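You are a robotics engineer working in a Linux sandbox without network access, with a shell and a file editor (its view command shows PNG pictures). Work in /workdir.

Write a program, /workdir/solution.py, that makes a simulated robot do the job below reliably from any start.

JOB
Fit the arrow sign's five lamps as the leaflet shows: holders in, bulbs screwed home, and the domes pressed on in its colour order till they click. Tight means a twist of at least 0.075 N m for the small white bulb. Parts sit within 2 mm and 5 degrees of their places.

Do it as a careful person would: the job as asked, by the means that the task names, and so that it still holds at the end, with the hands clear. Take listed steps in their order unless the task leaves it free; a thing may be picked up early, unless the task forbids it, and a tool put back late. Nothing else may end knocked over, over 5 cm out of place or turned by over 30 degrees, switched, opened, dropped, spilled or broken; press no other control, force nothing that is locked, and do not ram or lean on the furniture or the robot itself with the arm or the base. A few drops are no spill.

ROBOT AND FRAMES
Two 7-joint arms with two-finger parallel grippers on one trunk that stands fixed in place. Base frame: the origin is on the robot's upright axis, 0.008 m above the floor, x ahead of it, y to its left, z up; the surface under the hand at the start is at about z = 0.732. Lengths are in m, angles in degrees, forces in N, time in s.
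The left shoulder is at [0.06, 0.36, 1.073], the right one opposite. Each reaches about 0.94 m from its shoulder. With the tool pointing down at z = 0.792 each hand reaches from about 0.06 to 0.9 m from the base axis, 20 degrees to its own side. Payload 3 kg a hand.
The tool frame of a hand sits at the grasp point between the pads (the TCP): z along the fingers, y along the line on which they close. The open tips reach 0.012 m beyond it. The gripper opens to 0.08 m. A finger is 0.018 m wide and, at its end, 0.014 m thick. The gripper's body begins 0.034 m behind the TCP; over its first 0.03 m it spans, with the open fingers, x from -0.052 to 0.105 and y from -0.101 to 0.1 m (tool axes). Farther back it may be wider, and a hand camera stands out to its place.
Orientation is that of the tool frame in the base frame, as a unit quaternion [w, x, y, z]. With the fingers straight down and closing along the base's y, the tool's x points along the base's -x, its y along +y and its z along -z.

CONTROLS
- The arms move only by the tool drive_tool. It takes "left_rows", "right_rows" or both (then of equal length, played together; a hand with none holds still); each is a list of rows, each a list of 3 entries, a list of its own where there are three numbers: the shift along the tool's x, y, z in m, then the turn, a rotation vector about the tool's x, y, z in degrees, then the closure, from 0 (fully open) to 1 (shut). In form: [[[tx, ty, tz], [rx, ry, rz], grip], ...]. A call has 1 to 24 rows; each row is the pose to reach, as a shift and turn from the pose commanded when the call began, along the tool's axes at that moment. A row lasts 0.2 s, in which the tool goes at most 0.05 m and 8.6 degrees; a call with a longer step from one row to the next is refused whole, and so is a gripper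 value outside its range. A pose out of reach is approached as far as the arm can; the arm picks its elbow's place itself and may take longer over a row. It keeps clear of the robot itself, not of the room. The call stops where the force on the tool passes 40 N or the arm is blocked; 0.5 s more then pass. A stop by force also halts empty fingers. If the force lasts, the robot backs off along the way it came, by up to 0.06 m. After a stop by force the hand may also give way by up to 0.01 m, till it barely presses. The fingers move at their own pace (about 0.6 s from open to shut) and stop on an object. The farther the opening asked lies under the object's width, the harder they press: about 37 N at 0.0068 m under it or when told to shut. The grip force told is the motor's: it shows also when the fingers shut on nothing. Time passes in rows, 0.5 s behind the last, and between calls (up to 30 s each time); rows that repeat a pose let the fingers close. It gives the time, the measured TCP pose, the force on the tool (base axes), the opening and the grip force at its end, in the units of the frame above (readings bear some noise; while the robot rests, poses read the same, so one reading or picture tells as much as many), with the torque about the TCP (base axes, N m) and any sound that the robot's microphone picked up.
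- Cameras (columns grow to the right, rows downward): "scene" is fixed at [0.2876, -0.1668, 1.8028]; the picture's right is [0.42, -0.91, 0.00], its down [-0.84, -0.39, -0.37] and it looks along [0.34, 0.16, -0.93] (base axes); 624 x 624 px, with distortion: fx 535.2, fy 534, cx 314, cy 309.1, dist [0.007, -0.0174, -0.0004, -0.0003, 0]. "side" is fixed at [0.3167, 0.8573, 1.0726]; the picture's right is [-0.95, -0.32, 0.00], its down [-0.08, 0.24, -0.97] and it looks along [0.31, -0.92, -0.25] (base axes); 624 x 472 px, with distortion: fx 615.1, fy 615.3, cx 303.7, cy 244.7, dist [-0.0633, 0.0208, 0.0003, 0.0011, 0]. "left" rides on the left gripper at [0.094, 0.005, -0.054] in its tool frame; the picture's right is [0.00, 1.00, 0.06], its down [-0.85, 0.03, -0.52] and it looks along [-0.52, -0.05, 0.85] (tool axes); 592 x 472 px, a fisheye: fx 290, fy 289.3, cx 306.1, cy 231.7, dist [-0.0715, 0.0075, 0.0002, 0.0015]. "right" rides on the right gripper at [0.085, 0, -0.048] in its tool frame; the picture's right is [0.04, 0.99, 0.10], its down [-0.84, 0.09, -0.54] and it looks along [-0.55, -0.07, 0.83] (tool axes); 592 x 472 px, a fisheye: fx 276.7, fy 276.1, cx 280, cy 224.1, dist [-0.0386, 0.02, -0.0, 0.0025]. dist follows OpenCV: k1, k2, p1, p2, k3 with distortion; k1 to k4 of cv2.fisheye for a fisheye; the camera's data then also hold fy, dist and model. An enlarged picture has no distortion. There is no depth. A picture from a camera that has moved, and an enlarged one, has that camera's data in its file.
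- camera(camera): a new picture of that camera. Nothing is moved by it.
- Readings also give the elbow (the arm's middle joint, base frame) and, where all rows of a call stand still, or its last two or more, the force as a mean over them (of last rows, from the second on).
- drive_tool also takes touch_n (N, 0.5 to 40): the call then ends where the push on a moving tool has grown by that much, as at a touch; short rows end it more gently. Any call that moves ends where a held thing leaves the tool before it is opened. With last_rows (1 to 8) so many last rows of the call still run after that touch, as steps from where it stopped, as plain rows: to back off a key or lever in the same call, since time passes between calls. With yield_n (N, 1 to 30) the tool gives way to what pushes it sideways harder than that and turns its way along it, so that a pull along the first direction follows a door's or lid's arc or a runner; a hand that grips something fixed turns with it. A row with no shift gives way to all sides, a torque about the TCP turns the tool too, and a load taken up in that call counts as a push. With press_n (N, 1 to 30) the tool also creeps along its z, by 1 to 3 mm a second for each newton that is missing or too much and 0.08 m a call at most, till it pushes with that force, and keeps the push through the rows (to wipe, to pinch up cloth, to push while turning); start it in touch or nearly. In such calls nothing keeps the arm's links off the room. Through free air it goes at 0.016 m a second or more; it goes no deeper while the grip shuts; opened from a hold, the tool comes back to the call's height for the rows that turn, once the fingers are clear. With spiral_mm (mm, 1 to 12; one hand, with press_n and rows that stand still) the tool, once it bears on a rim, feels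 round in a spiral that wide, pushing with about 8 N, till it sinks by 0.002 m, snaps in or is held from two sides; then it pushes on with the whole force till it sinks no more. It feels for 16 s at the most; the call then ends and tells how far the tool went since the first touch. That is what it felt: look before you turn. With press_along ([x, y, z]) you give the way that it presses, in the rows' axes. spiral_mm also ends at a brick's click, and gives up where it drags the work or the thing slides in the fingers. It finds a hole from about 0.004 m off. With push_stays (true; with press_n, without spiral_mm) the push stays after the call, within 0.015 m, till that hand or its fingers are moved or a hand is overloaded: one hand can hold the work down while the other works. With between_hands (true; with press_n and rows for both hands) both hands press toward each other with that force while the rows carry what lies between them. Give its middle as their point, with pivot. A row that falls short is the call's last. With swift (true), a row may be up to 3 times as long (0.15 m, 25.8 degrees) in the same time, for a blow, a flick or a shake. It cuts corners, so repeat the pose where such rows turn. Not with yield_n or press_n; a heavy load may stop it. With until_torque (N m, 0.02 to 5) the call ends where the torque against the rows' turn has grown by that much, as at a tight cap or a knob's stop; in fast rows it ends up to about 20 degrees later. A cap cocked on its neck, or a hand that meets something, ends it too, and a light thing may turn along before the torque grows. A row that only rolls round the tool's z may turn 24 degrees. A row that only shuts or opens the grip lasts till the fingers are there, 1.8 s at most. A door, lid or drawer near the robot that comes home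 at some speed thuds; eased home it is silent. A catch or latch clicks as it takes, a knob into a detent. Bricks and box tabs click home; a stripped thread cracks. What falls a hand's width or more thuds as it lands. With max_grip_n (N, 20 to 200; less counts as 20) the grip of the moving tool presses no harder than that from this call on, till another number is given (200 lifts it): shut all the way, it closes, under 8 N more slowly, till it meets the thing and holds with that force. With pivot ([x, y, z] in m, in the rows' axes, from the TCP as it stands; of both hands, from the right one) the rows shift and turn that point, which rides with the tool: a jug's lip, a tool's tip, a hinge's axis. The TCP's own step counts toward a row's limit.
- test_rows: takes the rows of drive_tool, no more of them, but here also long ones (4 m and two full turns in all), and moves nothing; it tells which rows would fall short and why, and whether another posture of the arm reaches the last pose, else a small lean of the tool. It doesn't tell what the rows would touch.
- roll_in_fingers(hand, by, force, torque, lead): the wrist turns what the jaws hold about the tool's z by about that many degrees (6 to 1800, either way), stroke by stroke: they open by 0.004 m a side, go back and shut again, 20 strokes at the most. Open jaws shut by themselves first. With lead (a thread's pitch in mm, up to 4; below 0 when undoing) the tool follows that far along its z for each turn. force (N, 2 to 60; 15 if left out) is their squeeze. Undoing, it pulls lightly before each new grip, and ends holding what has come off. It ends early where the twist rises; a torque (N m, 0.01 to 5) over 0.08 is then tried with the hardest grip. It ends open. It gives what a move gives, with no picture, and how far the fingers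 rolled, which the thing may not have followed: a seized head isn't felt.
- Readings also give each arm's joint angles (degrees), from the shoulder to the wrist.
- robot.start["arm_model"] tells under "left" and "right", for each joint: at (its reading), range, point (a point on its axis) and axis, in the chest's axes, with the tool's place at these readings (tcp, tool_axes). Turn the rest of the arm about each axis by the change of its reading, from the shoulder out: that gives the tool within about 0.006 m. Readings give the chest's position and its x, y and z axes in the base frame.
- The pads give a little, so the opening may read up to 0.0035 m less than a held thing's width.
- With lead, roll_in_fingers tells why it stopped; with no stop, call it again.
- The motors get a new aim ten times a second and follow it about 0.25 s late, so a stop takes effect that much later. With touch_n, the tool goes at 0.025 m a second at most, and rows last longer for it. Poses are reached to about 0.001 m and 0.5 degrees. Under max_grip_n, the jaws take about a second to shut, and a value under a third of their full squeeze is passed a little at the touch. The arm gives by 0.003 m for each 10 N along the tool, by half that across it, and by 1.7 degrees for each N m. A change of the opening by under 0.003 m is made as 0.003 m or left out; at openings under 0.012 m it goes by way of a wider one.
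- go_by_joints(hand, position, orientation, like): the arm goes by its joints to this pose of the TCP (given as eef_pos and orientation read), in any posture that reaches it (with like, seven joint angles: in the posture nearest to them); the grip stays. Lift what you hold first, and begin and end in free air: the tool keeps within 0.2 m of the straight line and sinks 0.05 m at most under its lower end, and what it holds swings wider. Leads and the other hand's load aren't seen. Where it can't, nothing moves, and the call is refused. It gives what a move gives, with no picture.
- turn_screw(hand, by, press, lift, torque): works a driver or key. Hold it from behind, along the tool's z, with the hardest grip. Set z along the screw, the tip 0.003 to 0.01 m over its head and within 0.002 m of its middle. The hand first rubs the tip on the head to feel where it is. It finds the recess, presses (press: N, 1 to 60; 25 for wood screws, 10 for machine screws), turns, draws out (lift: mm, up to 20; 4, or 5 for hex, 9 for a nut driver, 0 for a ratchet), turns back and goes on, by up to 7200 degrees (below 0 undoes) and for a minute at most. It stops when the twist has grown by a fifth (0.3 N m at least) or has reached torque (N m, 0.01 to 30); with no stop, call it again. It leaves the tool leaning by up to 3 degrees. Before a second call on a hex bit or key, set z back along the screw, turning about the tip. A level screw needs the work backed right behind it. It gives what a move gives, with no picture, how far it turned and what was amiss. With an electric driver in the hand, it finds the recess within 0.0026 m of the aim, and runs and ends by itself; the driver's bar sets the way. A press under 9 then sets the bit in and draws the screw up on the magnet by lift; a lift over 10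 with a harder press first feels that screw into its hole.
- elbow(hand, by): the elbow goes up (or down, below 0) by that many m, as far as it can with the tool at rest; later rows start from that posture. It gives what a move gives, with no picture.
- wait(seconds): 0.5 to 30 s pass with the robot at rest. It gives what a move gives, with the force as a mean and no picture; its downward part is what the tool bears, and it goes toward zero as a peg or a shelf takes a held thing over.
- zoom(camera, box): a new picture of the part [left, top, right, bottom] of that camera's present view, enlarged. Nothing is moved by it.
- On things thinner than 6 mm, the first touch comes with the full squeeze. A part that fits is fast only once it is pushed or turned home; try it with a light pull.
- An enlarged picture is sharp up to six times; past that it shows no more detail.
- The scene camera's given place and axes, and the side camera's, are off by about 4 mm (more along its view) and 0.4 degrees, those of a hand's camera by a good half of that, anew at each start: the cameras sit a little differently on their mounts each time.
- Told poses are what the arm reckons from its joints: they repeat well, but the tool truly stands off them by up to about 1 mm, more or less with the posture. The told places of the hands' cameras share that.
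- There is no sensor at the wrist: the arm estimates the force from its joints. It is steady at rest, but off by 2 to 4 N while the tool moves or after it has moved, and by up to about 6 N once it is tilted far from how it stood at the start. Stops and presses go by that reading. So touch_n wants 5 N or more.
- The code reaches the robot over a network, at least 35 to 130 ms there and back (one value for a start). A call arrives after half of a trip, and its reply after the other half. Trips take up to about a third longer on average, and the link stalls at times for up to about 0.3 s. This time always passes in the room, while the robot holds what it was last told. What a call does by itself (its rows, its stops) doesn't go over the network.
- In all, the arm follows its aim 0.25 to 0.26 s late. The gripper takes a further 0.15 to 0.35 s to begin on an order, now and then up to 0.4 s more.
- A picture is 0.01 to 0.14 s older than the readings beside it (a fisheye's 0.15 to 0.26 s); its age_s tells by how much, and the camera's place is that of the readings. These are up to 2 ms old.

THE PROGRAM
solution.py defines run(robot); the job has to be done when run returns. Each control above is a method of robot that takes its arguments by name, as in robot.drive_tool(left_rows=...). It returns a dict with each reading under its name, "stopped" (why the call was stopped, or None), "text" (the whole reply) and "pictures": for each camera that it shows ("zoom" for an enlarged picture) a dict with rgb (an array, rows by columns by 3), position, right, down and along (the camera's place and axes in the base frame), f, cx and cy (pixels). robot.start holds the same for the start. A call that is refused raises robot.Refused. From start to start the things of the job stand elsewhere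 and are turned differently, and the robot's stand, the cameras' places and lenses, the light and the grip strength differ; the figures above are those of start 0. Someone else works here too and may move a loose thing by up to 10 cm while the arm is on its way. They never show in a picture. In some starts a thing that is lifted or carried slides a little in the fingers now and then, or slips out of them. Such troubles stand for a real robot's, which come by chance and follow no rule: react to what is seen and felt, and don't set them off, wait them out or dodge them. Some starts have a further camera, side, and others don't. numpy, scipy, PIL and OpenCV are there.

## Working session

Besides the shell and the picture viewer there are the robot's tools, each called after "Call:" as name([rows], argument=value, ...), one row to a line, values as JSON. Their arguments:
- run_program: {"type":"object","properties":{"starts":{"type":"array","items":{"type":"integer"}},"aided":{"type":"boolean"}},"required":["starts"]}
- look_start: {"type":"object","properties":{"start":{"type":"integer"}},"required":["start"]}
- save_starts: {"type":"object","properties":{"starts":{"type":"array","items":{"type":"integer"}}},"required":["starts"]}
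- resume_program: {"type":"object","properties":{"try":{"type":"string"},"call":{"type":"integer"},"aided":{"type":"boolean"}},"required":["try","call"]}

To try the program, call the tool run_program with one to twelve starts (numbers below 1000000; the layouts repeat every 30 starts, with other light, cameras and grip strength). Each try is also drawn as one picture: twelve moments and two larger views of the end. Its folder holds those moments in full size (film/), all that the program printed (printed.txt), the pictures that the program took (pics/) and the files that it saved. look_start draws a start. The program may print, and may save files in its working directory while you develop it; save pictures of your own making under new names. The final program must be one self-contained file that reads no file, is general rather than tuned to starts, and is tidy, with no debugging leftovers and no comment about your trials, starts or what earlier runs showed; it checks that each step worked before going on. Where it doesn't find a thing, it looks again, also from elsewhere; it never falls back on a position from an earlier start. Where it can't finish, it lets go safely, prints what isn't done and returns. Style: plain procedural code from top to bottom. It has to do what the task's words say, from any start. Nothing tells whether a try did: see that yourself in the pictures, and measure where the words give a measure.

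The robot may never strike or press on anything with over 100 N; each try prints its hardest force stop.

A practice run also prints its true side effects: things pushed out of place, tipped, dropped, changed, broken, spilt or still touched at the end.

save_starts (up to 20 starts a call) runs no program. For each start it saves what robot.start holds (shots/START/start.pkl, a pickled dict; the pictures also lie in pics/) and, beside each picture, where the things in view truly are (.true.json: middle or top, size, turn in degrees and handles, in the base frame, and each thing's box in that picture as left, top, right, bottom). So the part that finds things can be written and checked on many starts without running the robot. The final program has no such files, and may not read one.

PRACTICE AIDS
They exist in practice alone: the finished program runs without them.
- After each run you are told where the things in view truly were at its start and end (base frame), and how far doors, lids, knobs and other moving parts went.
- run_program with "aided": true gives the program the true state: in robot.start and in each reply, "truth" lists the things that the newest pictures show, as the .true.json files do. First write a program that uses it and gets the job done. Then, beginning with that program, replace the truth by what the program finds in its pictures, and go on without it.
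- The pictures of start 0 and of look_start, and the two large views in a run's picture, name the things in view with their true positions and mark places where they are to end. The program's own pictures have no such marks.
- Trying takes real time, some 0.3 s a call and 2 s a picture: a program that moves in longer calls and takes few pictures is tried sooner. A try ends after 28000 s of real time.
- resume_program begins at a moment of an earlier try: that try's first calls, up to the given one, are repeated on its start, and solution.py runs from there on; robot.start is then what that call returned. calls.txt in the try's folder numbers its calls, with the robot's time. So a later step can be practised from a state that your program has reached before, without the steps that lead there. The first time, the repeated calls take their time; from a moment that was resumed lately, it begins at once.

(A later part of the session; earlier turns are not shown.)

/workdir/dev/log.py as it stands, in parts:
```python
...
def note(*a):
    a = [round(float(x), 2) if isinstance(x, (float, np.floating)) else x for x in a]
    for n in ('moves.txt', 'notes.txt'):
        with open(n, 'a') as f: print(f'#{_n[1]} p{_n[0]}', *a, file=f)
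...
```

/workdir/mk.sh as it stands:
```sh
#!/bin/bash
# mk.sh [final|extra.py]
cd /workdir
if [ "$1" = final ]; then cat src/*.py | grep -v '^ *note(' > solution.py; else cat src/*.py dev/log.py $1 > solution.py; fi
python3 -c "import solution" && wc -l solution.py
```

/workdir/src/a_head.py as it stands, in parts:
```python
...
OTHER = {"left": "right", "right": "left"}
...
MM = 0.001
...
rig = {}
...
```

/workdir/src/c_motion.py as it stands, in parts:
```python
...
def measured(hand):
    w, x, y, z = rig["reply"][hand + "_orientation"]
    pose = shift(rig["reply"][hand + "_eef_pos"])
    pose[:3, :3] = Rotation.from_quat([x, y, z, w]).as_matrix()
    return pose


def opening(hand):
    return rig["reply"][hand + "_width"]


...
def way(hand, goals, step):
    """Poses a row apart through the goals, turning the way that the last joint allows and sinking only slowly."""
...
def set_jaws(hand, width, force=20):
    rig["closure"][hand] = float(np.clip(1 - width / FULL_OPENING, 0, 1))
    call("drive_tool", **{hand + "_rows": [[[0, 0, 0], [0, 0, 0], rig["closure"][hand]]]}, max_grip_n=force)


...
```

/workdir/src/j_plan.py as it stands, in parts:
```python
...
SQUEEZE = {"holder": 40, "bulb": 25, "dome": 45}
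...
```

Call:
run_program(starts=[20,21,22,23,26,27,29,58])

```text
start 20: the program ran to its end; ended at 1280 s after 585 calls; force stops 0; side effects: none; picture: runs/023_start20/film.png
truly, at the start (base frame, m): black lamp holder middle [0.557, 0.364, 0.756], turned 107.0 degrees; black lamp holder middle [0.51, 0.38, 0.756], turned -15.0 degrees; black lamp holder middle [0.661, 0.38, 0.756], turned 168.0 degrees; black lamp holder middle [0.683, 0.318, 0.756], turned 91.0 degrees; black lamp holder middle [0.78, 0.002, 0.756], turned 30.0 degrees; small white bulb middle [0.701, 0.26, 0.752], turned 154.0 degrees; yellow lamp dome middle [0.779, -0.266, 0.769], turned 25.0 degrees; small white bulb middle [0.641, 0.327, 0.752], turned 169.0 degrees; red lamp dome middle [0.774, -0.2, 0.769], turned 135.0 degrees; small white bulb middle [0.788, 0.224, 0.752], turned 34.0 degrees; blue lamp dome middle [0.822, -0.102, 0.769], turned -107.0 degrees; small white bulb middle [0.807, 0.082, 0.752], turned 40.0 degrees; yellow lamp dome middle [0.582, -0.356, 0.769], turned -10.0 degrees; small white bulb middle [0.809, 0.174, 0.752], turned 85.0 degrees; green lamp dome middle [0.699, -0.364, 0.769], turned -141.0 degrees; arrow sign body middle [0.624, 0.013, 0.755], turned -86.0 degrees
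truly, at the end (base frame, m): black lamp holder middle [0.622, 0.037, 0.768], turned 95.0 degrees; black lamp holder middle [0.627, -0.038, 0.768], turned 3.0 degrees; black lamp holder middle [0.613, 0.187, 0.768], turned -175.0 degrees; black lamp holder middle [0.618, 0.112, 0.768], turned 94.0 degrees; black lamp holder middle [0.632, -0.113, 0.768], turned 5.0 degrees; small white bulb middle [0.627, -0.038, 0.791], turned 62.0 degrees; yellow lamp dome middle [0.613, 0.187, 0.791], turned 126.0 degrees; small white bulb middle [0.613, 0.187, 0.791], turned 61.0 degrees; red lamp dome middle [0.618, 0.112, 0.791], turned 86.0 degrees; small white bulb middle [0.632, -0.113, 0.791], turned 56.0 degrees; blue lamp dome middle [0.623, 0.037, 0.791], turned -124.0 degrees; small white bulb middle [0.622, 0.037, 0.791], turned 51.0 degrees; yellow lamp dome middle [0.627, -0.038, 0.791], turned -47.0 degrees; small white bulb middle [0.618, 0.112, 0.791], turned 56.0 degrees; green lamp dome middle [0.632, -0.113, 0.791], turned -167.0 degrees; green t-shirt middle [0.659, -0.536, 0.764], its own corners (two of the hem, then the upper outer ends) [[0.581, -0.546, 0.734], [0.652, -0.533, 0.734], [0.715, -0.631, 0.733], [0.6, -0.463, 0.733]], the middle of its top edge [0.744, -0.553, 0.737], 21% lying open
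Lamp 4: the left hand closed to 0 mm on the holder
All five lamps are fitted.

start 21: the program ran to its end; ended at 1233 s after 545 calls; force stops 0; side effects: none; picture: runs/023_start21/film.png
truly, at the start (base frame, m): black lamp holder middle [0.45, 0.126, 0.757], turned -87.0 degrees; black lamp holder middle [0.586, 0.265, 0.766], turned -170.0 degrees; black lamp holder middle [0.693, 0.377, 0.757], turned -1.0 degrees; black lamp holder middle [0.707, 0.318, 0.766], turned -177.0 degrees; black lamp holder middle [0.791, -0.048, 0.766], turned 179.0 degrees; small white bulb middle [0.745, 0.369, 0.753], turned 111.0 degrees; yellow lamp dome middle [0.721, -0.236, 0.778], turned -127.0 degrees; small white bulb middle [0.741, 0.247, 0.761], turned 115.0 degrees; red lamp dome middle [0.587, -0.396, 0.778], turned -58.0 degrees; small white bulb middle [0.76, 0.026, 0.761], turned 14.0 degrees; blue lamp dome middle [0.803, -0.172, 0.778], turned -83.0 degrees; small white bulb middle [0.779, 0.208, 0.761], turned 109.0 degrees; yellow lamp dome middle [0.548, -0.286, 0.778], turned -171.0 degrees; small white bulb middle [0.745, 0.076, 0.761], turned 3.0 degrees; green lamp dome middle [0.789, -0.422, 0.77], turned -8.0 degrees; arrow sign body middle [0.592, -0.03, 0.765], turned -86.0 degrees
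truly, at the end (base frame, m): black lamp holder middle [0.586, 0.064, 0.777], turned -176.0 degrees; black lamp holder middle [0.591, -0.008, 0.777], turned -176.0 degrees; black lamp holder middle [0.581, 0.136, 0.777], turned 3.0 degrees; black lamp holder middle [0.596, -0.079, 0.777], turned -176.0 degrees; black lamp holder middle [0.601, -0.151, 0.777], turned -176.0 degrees; small white bulb middle [0.601, -0.151, 0.799], turned -19.0 degrees; yellow lamp dome middle [0.581, 0.136, 0.799], turned -174.0 degrees; small white bulb middle [0.591, -0.008, 0.799], turned -20.0 degrees; red lamp dome middle [0.586, 0.064, 0.799], turned -82.0 degrees; small white bulb middle [0.586, 0.064, 0.799], turned -27.0 degrees; blue lamp dome middle [0.591, -0.008, 0.799], turned -102.0 degrees; small white bulb middle [0.581, 0.136, 0.799], turned -22.0 degrees; yellow lamp dome middle [0.596, -0.08, 0.799], turned 141.0 degrees; small white bulb middle [0.596, -0.079, 0.799], turned -15.0 degrees; green lamp dome middle [0.601, -0.151, 0.799], turned -41.0 degrees; green t-shirt middle [0.627, -0.579, 0.775], its own corners (two of the hem, then the upper outer ends) [[0.548, -0.589, 0.744], [0.62, -0.576, 0.744], [0.683, -0.674, 0.744], [0.567, -0.506, 0.744]], the middle of its top edge [0.712, -0.596, 0.748], 21% lying open
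All five lamps are fitted.

start 22: the program ran to its end; ended at 1324 s after 605 calls; force stops 0; side effects: none; picture: runs/023_start22/film.png
truly, at the start (base frame, m): black lamp holder middle [0.622, 0.412, 0.761], turned 34.0 degrees; black lamp holder middle [0.541, 0.304, 0.761], turned -44.0 degrees; black lamp holder middle [0.856, 0.291, 0.761], turned 41.0 degrees; black lamp holder middle [0.722, 0.388, 0.761], turned 16.0 degrees; black lamp holder middle [0.817, 0.069, 0.761], turned -160.0 degrees; small white bulb middle [0.817, 0.321, 0.756], turned 45.0 degrees; yellow lamp dome middle [0.832, -0.03, 0.773], turned -90.0 degrees; small white bulb middle [0.735, 0.355, 0.756], turned 114.0 degrees; red lamp dome middle [0.756, -0.322, 0.77], turned 31.0 degrees; small white bulb middle [0.764, 0.125, 0.756], turned 33.0 degrees; blue lamp dome middle [0.823, -0.144, 0.773], turned 87.0 degrees; small white bulb middle [0.829, 0.196, 0.756], turned -119.0 degrees; yellow lamp dome middle [0.533, -0.338, 0.765], turned 171.0 degrees; small white bulb middle [0.844, 0.151, 0.756], turned 168.0 degrees; green lamp dome middle [0.548, -0.248, 0.773], turned -35.0 degrees; arrow sign body middle [0.643, 0.061, 0.76], turned -91.0 degrees
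truly, at the end (base frame, m): black lamp holder middle [0.645, 0.153, 0.772], turned 91.0 degrees; black lamp holder middle [0.644, 0.082, 0.772], turned -2.0 degrees; black lamp holder middle [0.643, 0.01, 0.772], turned -91.0 degrees; black lamp holder middle [0.645, 0.225, 0.772], turned 90.0 degrees; black lamp holder middle [0.642, -0.062, 0.772], turned 178.0 degrees; small white bulb middle [0.645, 0.225, 0.794], turned 50.0 degrees; yellow lamp dome middle [0.643, 0.01, 0.794], turned -118.0 degrees; small white bulb middle [0.644, 0.082, 0.794], turned 42.0 degrees; red lamp dome middle [0.645, 0.153, 0.794], turned 120.0 degrees; small white bulb middle [0.645, 0.153, 0.794], turned 23.0 degrees; blue lamp dome middle [0.644, 0.082, 0.794], turned 34.0 degrees; small white bulb middle [0.643, 0.01, 0.794], turned 77.0 degrees; yellow lamp dome middle [0.645, 0.225, 0.794], turned -68.0 degrees; small white bulb middle [0.642, -0.062, 0.794], turned 22.0 degrees; green lamp dome middle [0.642, -0.062, 0.794], turned -82.0 degrees; green t-shirt middle [0.635, -0.49, 0.77], its own corners (two of the hem, then the upper outer ends) [[0.555, -0.494, 0.739], [0.628, -0.486, 0.739], [0.683, -0.588, 0.739], [0.581, -0.412, 0.739]], the middle of its top edge [0.718, -0.513, 0.743], 21% lying open
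All five lamps are fitted.

start 23: the program ran to its end; ended at 1387 s after 608 calls; force stops 0; side effects: none; picture: runs/023_start23/film.png
truly, at the start (base frame, m): black lamp holder middle [0.507, 0.293, 0.765], turned 149.0 degrees; black lamp holder middle [0.617, 0.359, 0.765], turned 89.0 degrees; black lamp holder middle [0.713, 0.461, 0.757], turned 141.0 degrees; black lamp holder middle [0.667, 0.305, 0.765], turned 114.0 degrees; black lamp holder middle [0.793, 0.287, 0.765], turned 142.0 degrees; small white bulb middle [0.671, 0.393, 0.761], turned 88.0 degrees; yellow lamp dome middle [0.789, -0.191, 0.778], turned 19.0 degrees; small white bulb middle [0.802, 0.384, 0.761], turned -43.0 degrees; red lamp dome middle [0.79, 0.062, 0.778], turned -160.0 degrees; small white bulb middle [0.777, 0.215, 0.761], turned 161.0 degrees; blue lamp dome middle [0.697, -0.207, 0.778], turned 49.0 degrees; small white bulb middle [0.83, 0.193, 0.761], turned 18.0 degrees; yellow lamp dome middle [0.847, -0.33, 0.769], turned -69.0 degrees; small white bulb middle [0.75, 0.101, 0.761], turned -2.0 degrees; green lamp dome middle [0.82, -0.019, 0.778], turned 16.0 degrees; arrow sign body middle [0.636, 0.049, 0.764], turned -83.0 degrees
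truly, at the end (base frame, m): black lamp holder middle [0.651, -0.072, 0.777], turned -171.0 degrees; black lamp holder middle [0.625, 0.141, 0.777], turned 97.0 degrees; black lamp holder middle [0.643, -0.001, 0.777], turned -172.0 degrees; black lamp holder middle [0.617, 0.212, 0.777], turned -172.0 degrees; black lamp holder middle [0.634, 0.07, 0.777], turned -174.0 degrees; small white bulb middle [0.617, 0.212, 0.799], turned -142.0 degrees; yellow lamp dome middle [0.617, 0.212, 0.798], turned 138.0 degrees; small white bulb middle [0.625, 0.141, 0.799], turned -92.0 degrees; red lamp dome middle [0.625, 0.141, 0.798], turned -103.0 degrees; small white bulb middle [0.651, -0.072, 0.799], turned -119.0 degrees; blue lamp dome middle [0.634, 0.07, 0.798], turned 2.0 degrees; small white bulb middle [0.643, -0.001, 0.799], turned -90.0 degrees; yellow lamp dome middle [0.643, -0.001, 0.798], turned -112.0 degrees; small white bulb middle [0.634, 0.07, 0.799], turned -96.0 degrees; green lamp dome middle [0.651, -0.072, 0.798], turned -12.0 degrees; green t-shirt middle [0.699, -0.498, 0.774], its own corners (two of the hem, then the upper outer ends) [[0.621, -0.512, 0.744], [0.691, -0.495, 0.744], [0.759, -0.59, 0.743], [0.635, -0.428, 0.743]], the middle of its top edge [0.785, -0.51, 0.747], 21% lying open
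Lamp 4: the dome sits askew in the right hand
All five lamps are fitted.

start 26: the program ran to its end; ended at 1319 s after 578 calls; force stops 0; side effects: none; picture: runs/023_start26/film.png
truly, at the start (base frame, m): black lamp holder middle [0.535, 0.311, 0.75], turned -157.0 degrees; black lamp holder middle [0.579, 0.268, 0.759], turned 60.0 degrees; black lamp holder middle [0.836, 0.16, 0.759], turned -98.0 degrees; black lamp holder middle [0.823, 0.23, 0.759], turned 107.0 degrees; black lamp holder middle [0.724, -0.083, 0.759], turned -106.0 degrees; small white bulb middle [0.738, 0.38, 0.746], turned 67.0 degrees; yellow lamp dome middle [0.8, -0.179, 0.771], turned -137.0 degrees; small white bulb middle [0.792, 0.169, 0.754], turned 15.0 degrees; red lamp dome middle [0.677, -0.504, 0.763], turned -96.0 degrees; small white bulb middle [0.799, 0.083, 0.754], turned 0.0 degrees; blue lamp dome middle [0.788, -0.407, 0.771], turned -68.0 degrees; small white bulb middle [0.775, -0.111, 0.754], turned 151.0 degrees; yellow lamp dome middle [0.579, -0.334, 0.771], turned 60.0 degrees; small white bulb middle [0.812, -0.289, 0.754], turned -164.0 degrees; green lamp dome middle [0.798, -0.006, 0.771], turned 140.0 degrees; arrow sign body middle [0.616, -0.081, 0.758], turned -88.0 degrees
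truly, at the end (base frame, m): black lamp holder middle [0.61, 0.09, 0.77], turned -89.0 degrees; black lamp holder middle [0.613, 0.016, 0.77], turned 91.0 degrees; black lamp holder middle [0.62, -0.205, 0.77], turned -178.0 degrees; black lamp holder middle [0.618, -0.131, 0.77], turned -176.0 degrees; black lamp holder middle [0.616, -0.058, 0.77], turned -177.0 degrees; small white bulb middle [0.613, 0.016, 0.793], turned 74.0 degrees; yellow lamp dome middle [0.618, -0.131, 0.793], turned -157.0 degrees; small white bulb middle [0.61, 0.09, 0.793], turned -21.0 degrees; red lamp dome middle [0.613, 0.016, 0.793], turned -114.0 degrees; small white bulb middle [0.62, -0.205, 0.793], turned -19.0 degrees; blue lamp dome middle [0.615, -0.058, 0.793], turned -105.0 degrees; small white bulb middle [0.616, -0.058, 0.793], turned -13.0 degrees; yellow lamp dome middle [0.61, 0.089, 0.793], turned 28.0 degrees; small white bulb middle [0.618, -0.131, 0.793], turned -47.0 degrees; green lamp dome middle [0.62, -0.205, 0.793], turned 117.0 degrees; green t-shirt middle [0.633, -0.631, 0.767], its own corners (two of the hem, then the upper outer ends) [[0.554, -0.639, 0.736], [0.626, -0.628, 0.736], [0.686, -0.728, 0.736], [0.576, -0.556, 0.736]], the middle of its top edge [0.717, -0.651, 0.74], 21% lying open
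Lamp 5: the black holder is not where it was
All five lamps are fitted.

start 27: the program ran to its end; ended at 1228 s after 515 calls; force stops 0; side effects: none; picture: runs/023_start27/film.png
truly, at the start (base frame, m): black lamp holder middle [0.424, 0.18, 0.759], turned 57.0 degrees; black lamp holder middle [0.526, 0.376, 0.759], turned -1.0 degrees; black lamp holder middle [0.65, 0.393, 0.759], turned 75.0 degrees; black lamp holder middle [0.812, 0.357, 0.768], turned 90.0 degrees; black lamp holder middle [0.783, 0.132, 0.768], turned -158.0 degrees; small white bulb middle [0.718, 0.382, 0.756], turned 159.0 degrees; yellow lamp dome middle [0.624, -0.326, 0.78], turned 45.0 degrees; small white bulb middle [0.787, 0.305, 0.763], turned -28.0 degrees; red lamp dome middle [0.818, -0.23, 0.78], turned 67.0 degrees; small white bulb middle [0.824, 0.222, 0.763], turned 5.0 degrees; blue lamp dome middle [0.77, 0.003, 0.78], turned 52.0 degrees; small white bulb middle [0.75, 0.044, 0.763], turned -51.0 degrees; yellow lamp dome middle [0.787, -0.289, 0.78], turned 167.0 degrees; small white bulb middle [0.784, 0.199, 0.763], turned -62.0 degrees; green lamp dome middle [0.736, -0.397, 0.772], turned 21.0 degrees; arrow sign body middle [0.628, -0.011, 0.767], turned -84.0 degrees
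truly, at the end (base frame, m): black lamp holder middle [0.612, 0.152, 0.779], turned 7.0 degrees; black lamp holder middle [0.626, 0.011, 0.779], turned 6.0 degrees; black lamp holder middle [0.62, 0.081, 0.779], turned 97.0 degrees; black lamp holder middle [0.633, -0.06, 0.779], turned 97.0 degrees; black lamp holder middle [0.64, -0.13, 0.779], turned -175.0 degrees; small white bulb middle [0.633, -0.06, 0.801], turned -106.0 degrees; yellow lamp dome middle [0.633, -0.059, 0.801], turned -2.0 degrees; small white bulb middle [0.612, 0.152, 0.801], turned -105.0 degrees; red lamp dome middle [0.619, 0.082, 0.801], turned 28.0 degrees; small white bulb middle [0.62, 0.081, 0.801], turned -104.0 degrees; blue lamp dome middle [0.626, 0.011, 0.801], turned 100.0 degrees; small white bulb middle [0.64, -0.13, 0.801], turned -101.0 degrees; yellow lamp dome middle [0.612, 0.152, 0.801], turned 122.0 degrees; small white bulb middle [0.626, 0.011, 0.801], turned -127.0 degrees; green lamp dome middle [0.64, -0.13, 0.801], turned -19.0 degrees; green t-shirt middle [0.68, -0.559, 0.777], its own corners (two of the hem, then the upper outer ends) [[0.602, -0.572, 0.746], [0.673, -0.556, 0.746], [0.739, -0.652, 0.746], [0.618, -0.488, 0.746]], the middle of its top edge [0.766, -0.573, 0.75], 21% lying open
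All five lamps are fitted.

start 29: the program ran to its end; ended at 1309 s after 549 calls; force stops 0; side effects: none; picture: runs/023_start29/film.png
truly, at the start (base frame, m): black lamp holder middle [0.63, 0.31, 0.764], turned -145.0 degrees; black lamp holder middle [0.551, 0.343, 0.764], turned 150.0 degrees; black lamp holder middle [0.72, 0.363, 0.764], turned 154.0 degrees; black lamp holder middle [0.668, 0.374, 0.764], turned -159.0 degrees; black lamp holder middle [0.822, -0.071, 0.764], turned 110.0 degrees; small white bulb middle [0.773, 0.425, 0.751], turned -46.0 degrees; yellow lamp dome middle [0.544, -0.241, 0.776], turned -163.0 degrees; small white bulb middle [0.792, 0.284, 0.759], turned -1.0 degrees; red lamp dome middle [0.758, -0.072, 0.776], turned 68.0 degrees; small white bulb middle [0.81, 0.188, 0.759], turned -76.0 degrees; blue lamp dome middle [0.789, -0.172, 0.776], turned 133.0 degrees; small white bulb middle [0.753, -0.015, 0.759], turned -119.0 degrees; yellow lamp dome middle [0.615, -0.374, 0.773], turned 10.0 degrees; small white bulb middle [0.822, 0.062, 0.759], turned -117.0 degrees; green lamp dome middle [0.76, -0.393, 0.768], turned 12.0 degrees; arrow sign body middle [0.619, 0.011, 0.763], turned -91.0 degrees
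truly, at the end (base frame, m): black lamp holder middle [0.622, 0.177, 0.775], turned -90.0 degrees; black lamp holder middle [0.621, 0.105, 0.775], turned -179.0 degrees; black lamp holder middle [0.62, 0.032, 0.775], turned -179.0 degrees; black lamp holder middle [0.619, -0.04, 0.775], turned -91.0 degrees; black lamp holder middle [0.618, -0.112, 0.775], turned -91.0 degrees; small white bulb middle [0.621, 0.105, 0.797], turned -28.0 degrees; yellow lamp dome middle [0.622, 0.177, 0.797], turned -78.0 degrees; small white bulb middle [0.618, -0.112, 0.797], turned -83.0 degrees; red lamp dome middle [0.621, 0.105, 0.797], turned 172.0 degrees; small white bulb middle [0.619, -0.04, 0.797], turned -113.0 degrees; blue lamp dome middle [0.62, 0.032, 0.797], turned 93.0 degrees; small white bulb middle [0.622, 0.177, 0.797], turned -82.0 degrees; yellow lamp dome middle [0.619, -0.04, 0.797], turned -19.0 degrees; small white bulb middle [0.62, 0.032, 0.797], turned -58.0 degrees; green lamp dome middle [0.618, -0.112, 0.797], turned -5.0 degrees; green t-shirt middle [0.61, -0.54, 0.772], its own corners (two of the hem, then the upper outer ends) [[0.531, -0.543, 0.742], [0.603, -0.536, 0.742], [0.658, -0.639, 0.742], [0.557, -0.462, 0.742]], the middle of its top edge [0.694, -0.563, 0.745], 21% lying open
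All five lamps are fitted.

start 58: the program ran to its end; ended at 1261 s after 571 calls; force stops 0; side effects: none; picture: runs/023_start58/film.png
truly, at the start (base frame, m): black lamp holder middle [0.479, 0.107, 0.764], turned -163.0 degrees; black lamp holder middle [0.592, 0.297, 0.756], turned 109.0 degrees; black lamp holder middle [0.745, 0.266, 0.764], turned -81.0 degrees; black lamp holder middle [0.707, 0.287, 0.764], turned -13.0 degrees; black lamp holder middle [0.813, -0.05, 0.764], turned -142.0 degrees; small white bulb middle [0.766, 0.191, 0.76], turned -41.0 degrees; yellow lamp dome middle [0.742, -0.165, 0.777], turned 173.0 degrees; small white bulb middle [0.818, 0.167, 0.76], turned 7.0 degrees; red lamp dome middle [0.639, -0.476, 0.777], turned -11.0 degrees; small white bulb middle [0.697, 0.122, 0.77], turned -40.0 degrees; blue lamp dome middle [0.574, -0.443, 0.777], turned 148.0 degrees; small white bulb middle [0.758, 0.069, 0.76], turned 13.0 degrees; yellow lamp dome middle [0.744, -0.224, 0.777], turned 90.0 degrees; small white bulb middle [0.767, 0.015, 0.76], turned 10.0 degrees; green lamp dome middle [0.796, -0.464, 0.777], turned 138.0 degrees; arrow sign body middle [0.612, -0.108, 0.763], turned -83.0 degrees
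truly, at the end (base frame, m): black lamp holder middle [0.61, -0.085, 0.776], turned 98.0 degrees; black lamp holder middle [0.601, -0.011, 0.776], turned -172.0 degrees; black lamp holder middle [0.592, 0.063, 0.776], turned -83.0 degrees; black lamp holder middle [0.618, -0.159, 0.776], turned 7.0 degrees; black lamp holder middle [0.627, -0.234, 0.776], turned -172.0 degrees; small white bulb middle [0.601, -0.011, 0.799], turned 109.0 degrees; yellow lamp dome middle [0.618, -0.16, 0.799], turned 130.0 degrees; small white bulb middle [0.61, -0.085, 0.799], turned 111.0 degrees; red lamp dome middle [0.601, -0.011, 0.799], turned -18.0 degrees; small white bulb middle [0.592, 0.063, 0.799], turned 117.0 degrees; blue lamp dome middle [0.61, -0.085, 0.799], turned 120.0 degrees; small white bulb middle [0.618, -0.159, 0.799], turned 45.0 degrees; yellow lamp dome middle [0.592, 0.063, 0.799], turned 54.0 degrees; small white bulb middle [0.627, -0.234, 0.799], turned 137.0 degrees; green lamp dome middle [0.627, -0.234, 0.799], turned 117.0 degrees; green t-shirt middle [0.676, -0.655, 0.772], its own corners (two of the hem, then the upper outer ends) [[0.598, -0.669, 0.742], [0.669, -0.652, 0.742], [0.737, -0.747, 0.741], [0.613, -0.585, 0.741]], the middle of its top edge [0.762, -0.668, 0.745], 21% lying open
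All five lamps are fitted.
```

```bash
cd /workdir && python3 dev/stats.py '023*' && grep -n -B14 -A14 '!!' runs/023_start20/notes.txt | cut -c1-230 && grep -n -B12 -A18 '!!' runs/023_start23/notes.txt | cut -c1-230
```

```text
seat score             n=526 [0.6  0.74 0.84 0.94 0.99] | 023_start27 #150 p48 | 023_start21 #541 p132
seat offset            n=526 [0.   0.22 0.77 1.69 5.12] | 023_start21 #112 p38 | 023_start58 #197 p62
holder dz              n= 40 [-0.8  -0.71 -0.5  -0.29  0.2 ] | 023_start22 #112 p38 | 023_start22 #187 p54
holder dxy             n= 40 [0.1  0.14 0.34 0.45 0.54] | 023_start27 #158 p50 | 023_start22 #150 p46
holder tilt            n= 40 [0.09 0.16 0.54 0.94 1.19] | 023_start29 #135 p44 | 023_start58 #65 p26
holder sup             n= 40 [0.72 0.75 0.78 0.8  0.82] | 023_start22 #65 p26 | 023_start21 #135 p44
holder entered         n= 40 [-9.97 -9.61 -9.39 -8.79 -8.39] | 023_start26 #106 p36 | 023_start26 #130 p42
bulb dz                n= 40 [-0.7  -0.41 -0.1   0.11  0.6 ] | 023_start26 #437 p105 | 023_start27 #389 p96
bulb dxy               n= 40 [0.   0.1  0.21 0.4  0.5 ] | 023_start21 #414 p100 | 023_start58 #210 p66
bulb tilt              n= 40 [0.07 0.13 0.44 0.89 0.99] | 023_start21 #305 p78 | 023_start23 #216 p62
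bulb sup               n= 40 [0.78 0.8  0.84 0.87 0.88] | 023_start27 #293 p78 | 023_start21 #414 p100
bulb entered           n= 40 [11.15 11.6  12.4  13.1  13.71] | 023_start58 #245 p74 | 023_start27 #381 p94
dome dz                n= 40 [-1.3 -0.8 -0.1  0.6  1.2] | 023_start21 #514 p124 | 023_start58 #516 p136
dome dxy               n= 40 [0.   0.22 0.62 1.65 1.77] | 023_start23 #472 p113 | 023_start27 #511 p126
dome tilt              n= 40 [0.13 0.66 1.29 2.28 2.7 ] | 023_start20 #533 p127 | 023_start21 #514 p124
dome sup               n= 40 [0.69 0.75 0.81 0.89 0.91] | 023_start26 #464 p113 | 023_start26 #512 p125
dome entered           n= 40 [0.58 0.93 1.39 2.14 2.36] | 023_start26 #458 p111 | 023_start58 #459 p120
rolled                 n= 40 [516.  561.9 661.  788.7 823. ] | 023_start58 #382 p102 | 023_start23 #361 p88
held sup               n=182 [0.64 0.72 0.81 0.85 0.91] | 023_start22 #568 p132 | 023_start23 #189 p56
held tilt              n=182 [ 0.   0.2  0.9  2.1 19.4] | 023_start20 #421 p101 | 023_start27 #217 p64
real                   n=120 [ 186.   252.8  748.5 1427.2 1545. ] | 023_start23 #43 p20 | 023_start22 #577 p134
spirals 13
023_start20 #123 p40 !! close_on RuntimeError('the left hand closed to 0 mm on the holder')
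023_start26 #141 p46 !! come_down RuntimeError('the black holder is not where it was')
023_start23 #535 p129 !! line_up RuntimeError('the dome sits askew in the right hand')
60-#105 p36 refit_held: [-0.5  0.4 29.8] [  1.3  -0.3 -57.3]  0.71 0.81
61-#107 p36 entered holder -8.93 [0.2 0.  0. ]
62-#107 p36 press 20 6 {} [622.1  35.4 782.7]
63-#108 p36 press: [622.3  35.4 782.3]
64-#113 p38 seat score 0.93 277
65-#113 p38 seat_offset: [0.2 1.  0. ]
66-#113 p38 seat score 0.82 269
67-#113 p38 seat_offset: [-0.9  1.   0.5]
68-#113 p38 seated holder [ 0.4 -0.2 -0.7] 0.49 0.76 
69-#113 p38 fit_part ======= black 3 real 388 sim 208.4
70-#113 p38 come_down left black head 0.02 at [510.1 380.3 769.8] w 20.7 31.7 yaw -44.94 [ 1.2 -2.3  0. ]
71-#118 p40 forget come_down black [511.  380.1 756.2] 
72-#121 p40 come_down: left black head 0.01 at [510.9 380.  771.3] w 20.7 31.7 yaw -45.5 [ 0.1 -0.3  0. ]
73-#121 p40 close_on 
74:#123 p40 !! close_on RuntimeError('the left hand closed to 0 mm on the holder')
75-#123 p40 recover
76-#127 p41 come_down left black head 0.0 at [541.1 305.4 770.8] w 20.7 31.7 yaw -48.51 [-0. -0.  0.]
77-#131 p43 forget come_down black [541.3 305.  756. ] 
78-#134 p43 come_down: left black head 0.01 at [541.3 305.  771.1] w 20.7 31.7 yaw -46.19 [ 0. -0.  0.]
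79-#134 p43 close_on 
80-#136 p43 pick_up: got 20.0
81-#141 p45 seat score 0.8 298
82-#141 p45 seat_offset: [0.1 0.5 0. ]
83-#141 p45 seat score 0.76 335
84-#141 p45 seat_offset: [-1.   1.1  0.7]
85-#141 p45 refit_held [ 0.1 -0.  29.9] [  0.2   0.  -57.3]
86-#141 p45 refit_held: [-0.5  0.4 30.2] [ -0.2  -0.1 -57.3]  0.75 0.88
87-#143 p45 press 10 10 {'spiral_mm': 2} [627.1 -39.1 790.9]
88-#144 p45 press: [625.7 -38.7 782.9] the left tool went since the first touch: [-0.0016, 0.0004, 0.0002] stopped in row 10 (left hand): it sank and bears again, or is held from two sides; the commanded pose is now the measured o
333-#520 p125 fit_part ======= yellow 3 real 1448 sim 1236.9
334-#520 p125 come_down right yellow head 0.55 at [ 846.3 -330.1  776.1] w 43.29 54.29 yaw 46.55 [ 0. -0.  0.]
335-#525 p127 forget come_down yellow [ 846.3 -330.4  769.5] 
336-#528 p127 come_down: right yellow head 0.64 at [ 846.3 -330.4  776.2] w 43.29 54.29 yaw 53.58 [-0.  0.  0.]
337-#528 p127 close_on 
338-#530 p127 pick_up: got 43.9
339-#535 p129 seat score 0.83 284
340-#535 p129 seat_offset: [-0.3  0.3  0. ]
341-#535 p129 seat score 0.83 192
342-#535 p129 seat_offset: [0.4 0.  0.4]
343-#535 p129 refit_held [-0.2 -0.  33.4] [ -0.3   0.  -57.3]
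344-#535 p129 refit_held: [-0.9  0.3 43.6] [  0.9   0.2 -57.3]  0.78 0.85
345:#535 p129 !! line_up RuntimeError('the dome sits askew in the right hand')
346-#535 p129 recover
347-#537 p129 set_down right
348-#542 p129 come_down right yellow head 0.0 at [459.2   8.5 775.9] w 43.29 54.29 yaw 87.46 [ 0.2 -0.1  0. ]
349-#546 p131 forget come_down yellow [459.2   8.2 769.5] 
350-#549 p131 come_down: right yellow head 0.03 at [459.2   8.2 776.3] w 43.29 54.29 yaw 88.07 [-0.  0.  0.]
351-#549 p131 close_on 
352-#551 p131 pick_up: got 44.3
353-#555 p133 seat score 0.84 285
354-#555 p133 seat_offset: [ 0.1 -0.1  0. ]
355-#555 p133 seat score 0.82 190
356-#555 p133 seat_offset: [ 0.1  0.1 -0. ]
357-#555 p133 refit_held [ 0.5  0.  33.5] [ -0.1  -0.  -57.3]
358-#555 p133 refit_held: [-0.2  0.1 34.3] [  1.    0.1 -57.3]  0.68 0.86
359-#558 p133 entered dome 1.07 [-0.3 -0.5 -0. ]
360-#558 p133 press 20 8 {} [643.2  -0.9 806.6]
361-#559 p133 press: [642.7  -1.2 805.5] heard: snap
362-#564 p135 seat score 0.79 160
363-#564 p135 seat_offset: [ 0.5 -1.9  0. ]
```

View /workdir/runs/023_start20/film.png

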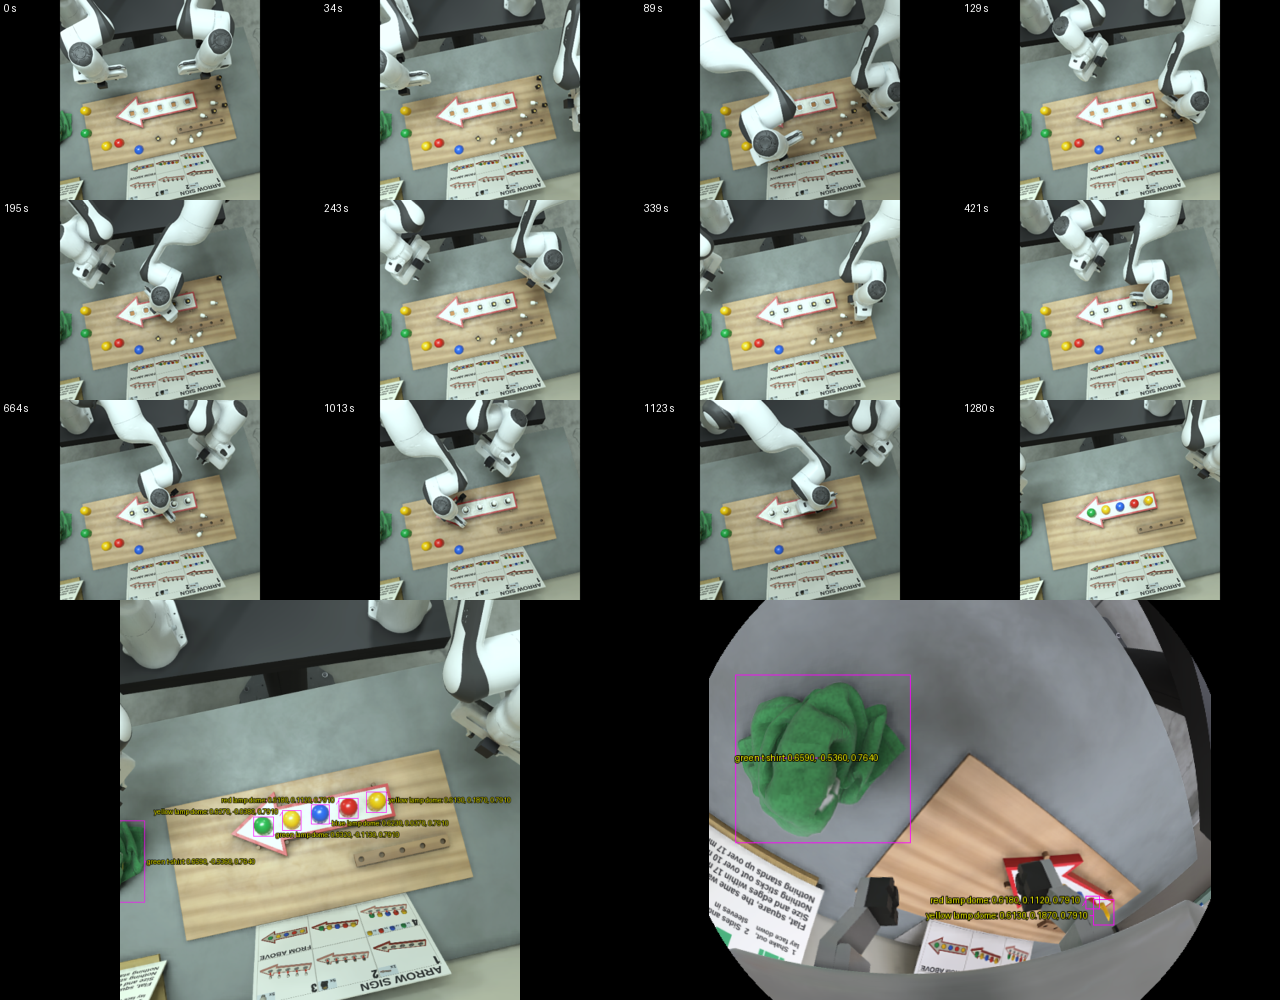

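```bash
cd /workdir && cat > dev/drop.py <<'EOF'

_drive = drive
_rng = []
def drive(hand, poses, **o):
    if not _rng: _rng.extend([np.random.default_rng(int(1e4 * abs(rig['robot'].start['left_eef_pos'][0])) + SEED), 0])
    r = _rng[0]
    if rig['held'][hand] and not rig['held'][OTHER[hand]] and not o and len(poses) > 3 and opening(hand) > 6 * MM and _rng[1] < 6 and r.random() < 0.09:
        k = int(r.integers(1, len(poses) - 1)); _rng[1] += 1
        s = _drive(hand, poses[:k])
        if s: return s
        note('!! DROP', hand, rig['held'][hand]['colour'], sys._getframe(3).f_code.co_name, measured(hand)[:3, 3] / MM)
        set_jaws(hand, opening(hand) + 8 * MM)
        set_jaws(hand, 0, SQUEEZE[rig['held'][hand]['kind']])
        return _drive(hand, way(hand, [poses[k]], 0.04) + poses[k + 1:])
    return _drive(hand, poses, **o)
SEED = 0
EOF
./mk.sh dev/drop.py
```

```text
1736 solution.py
```

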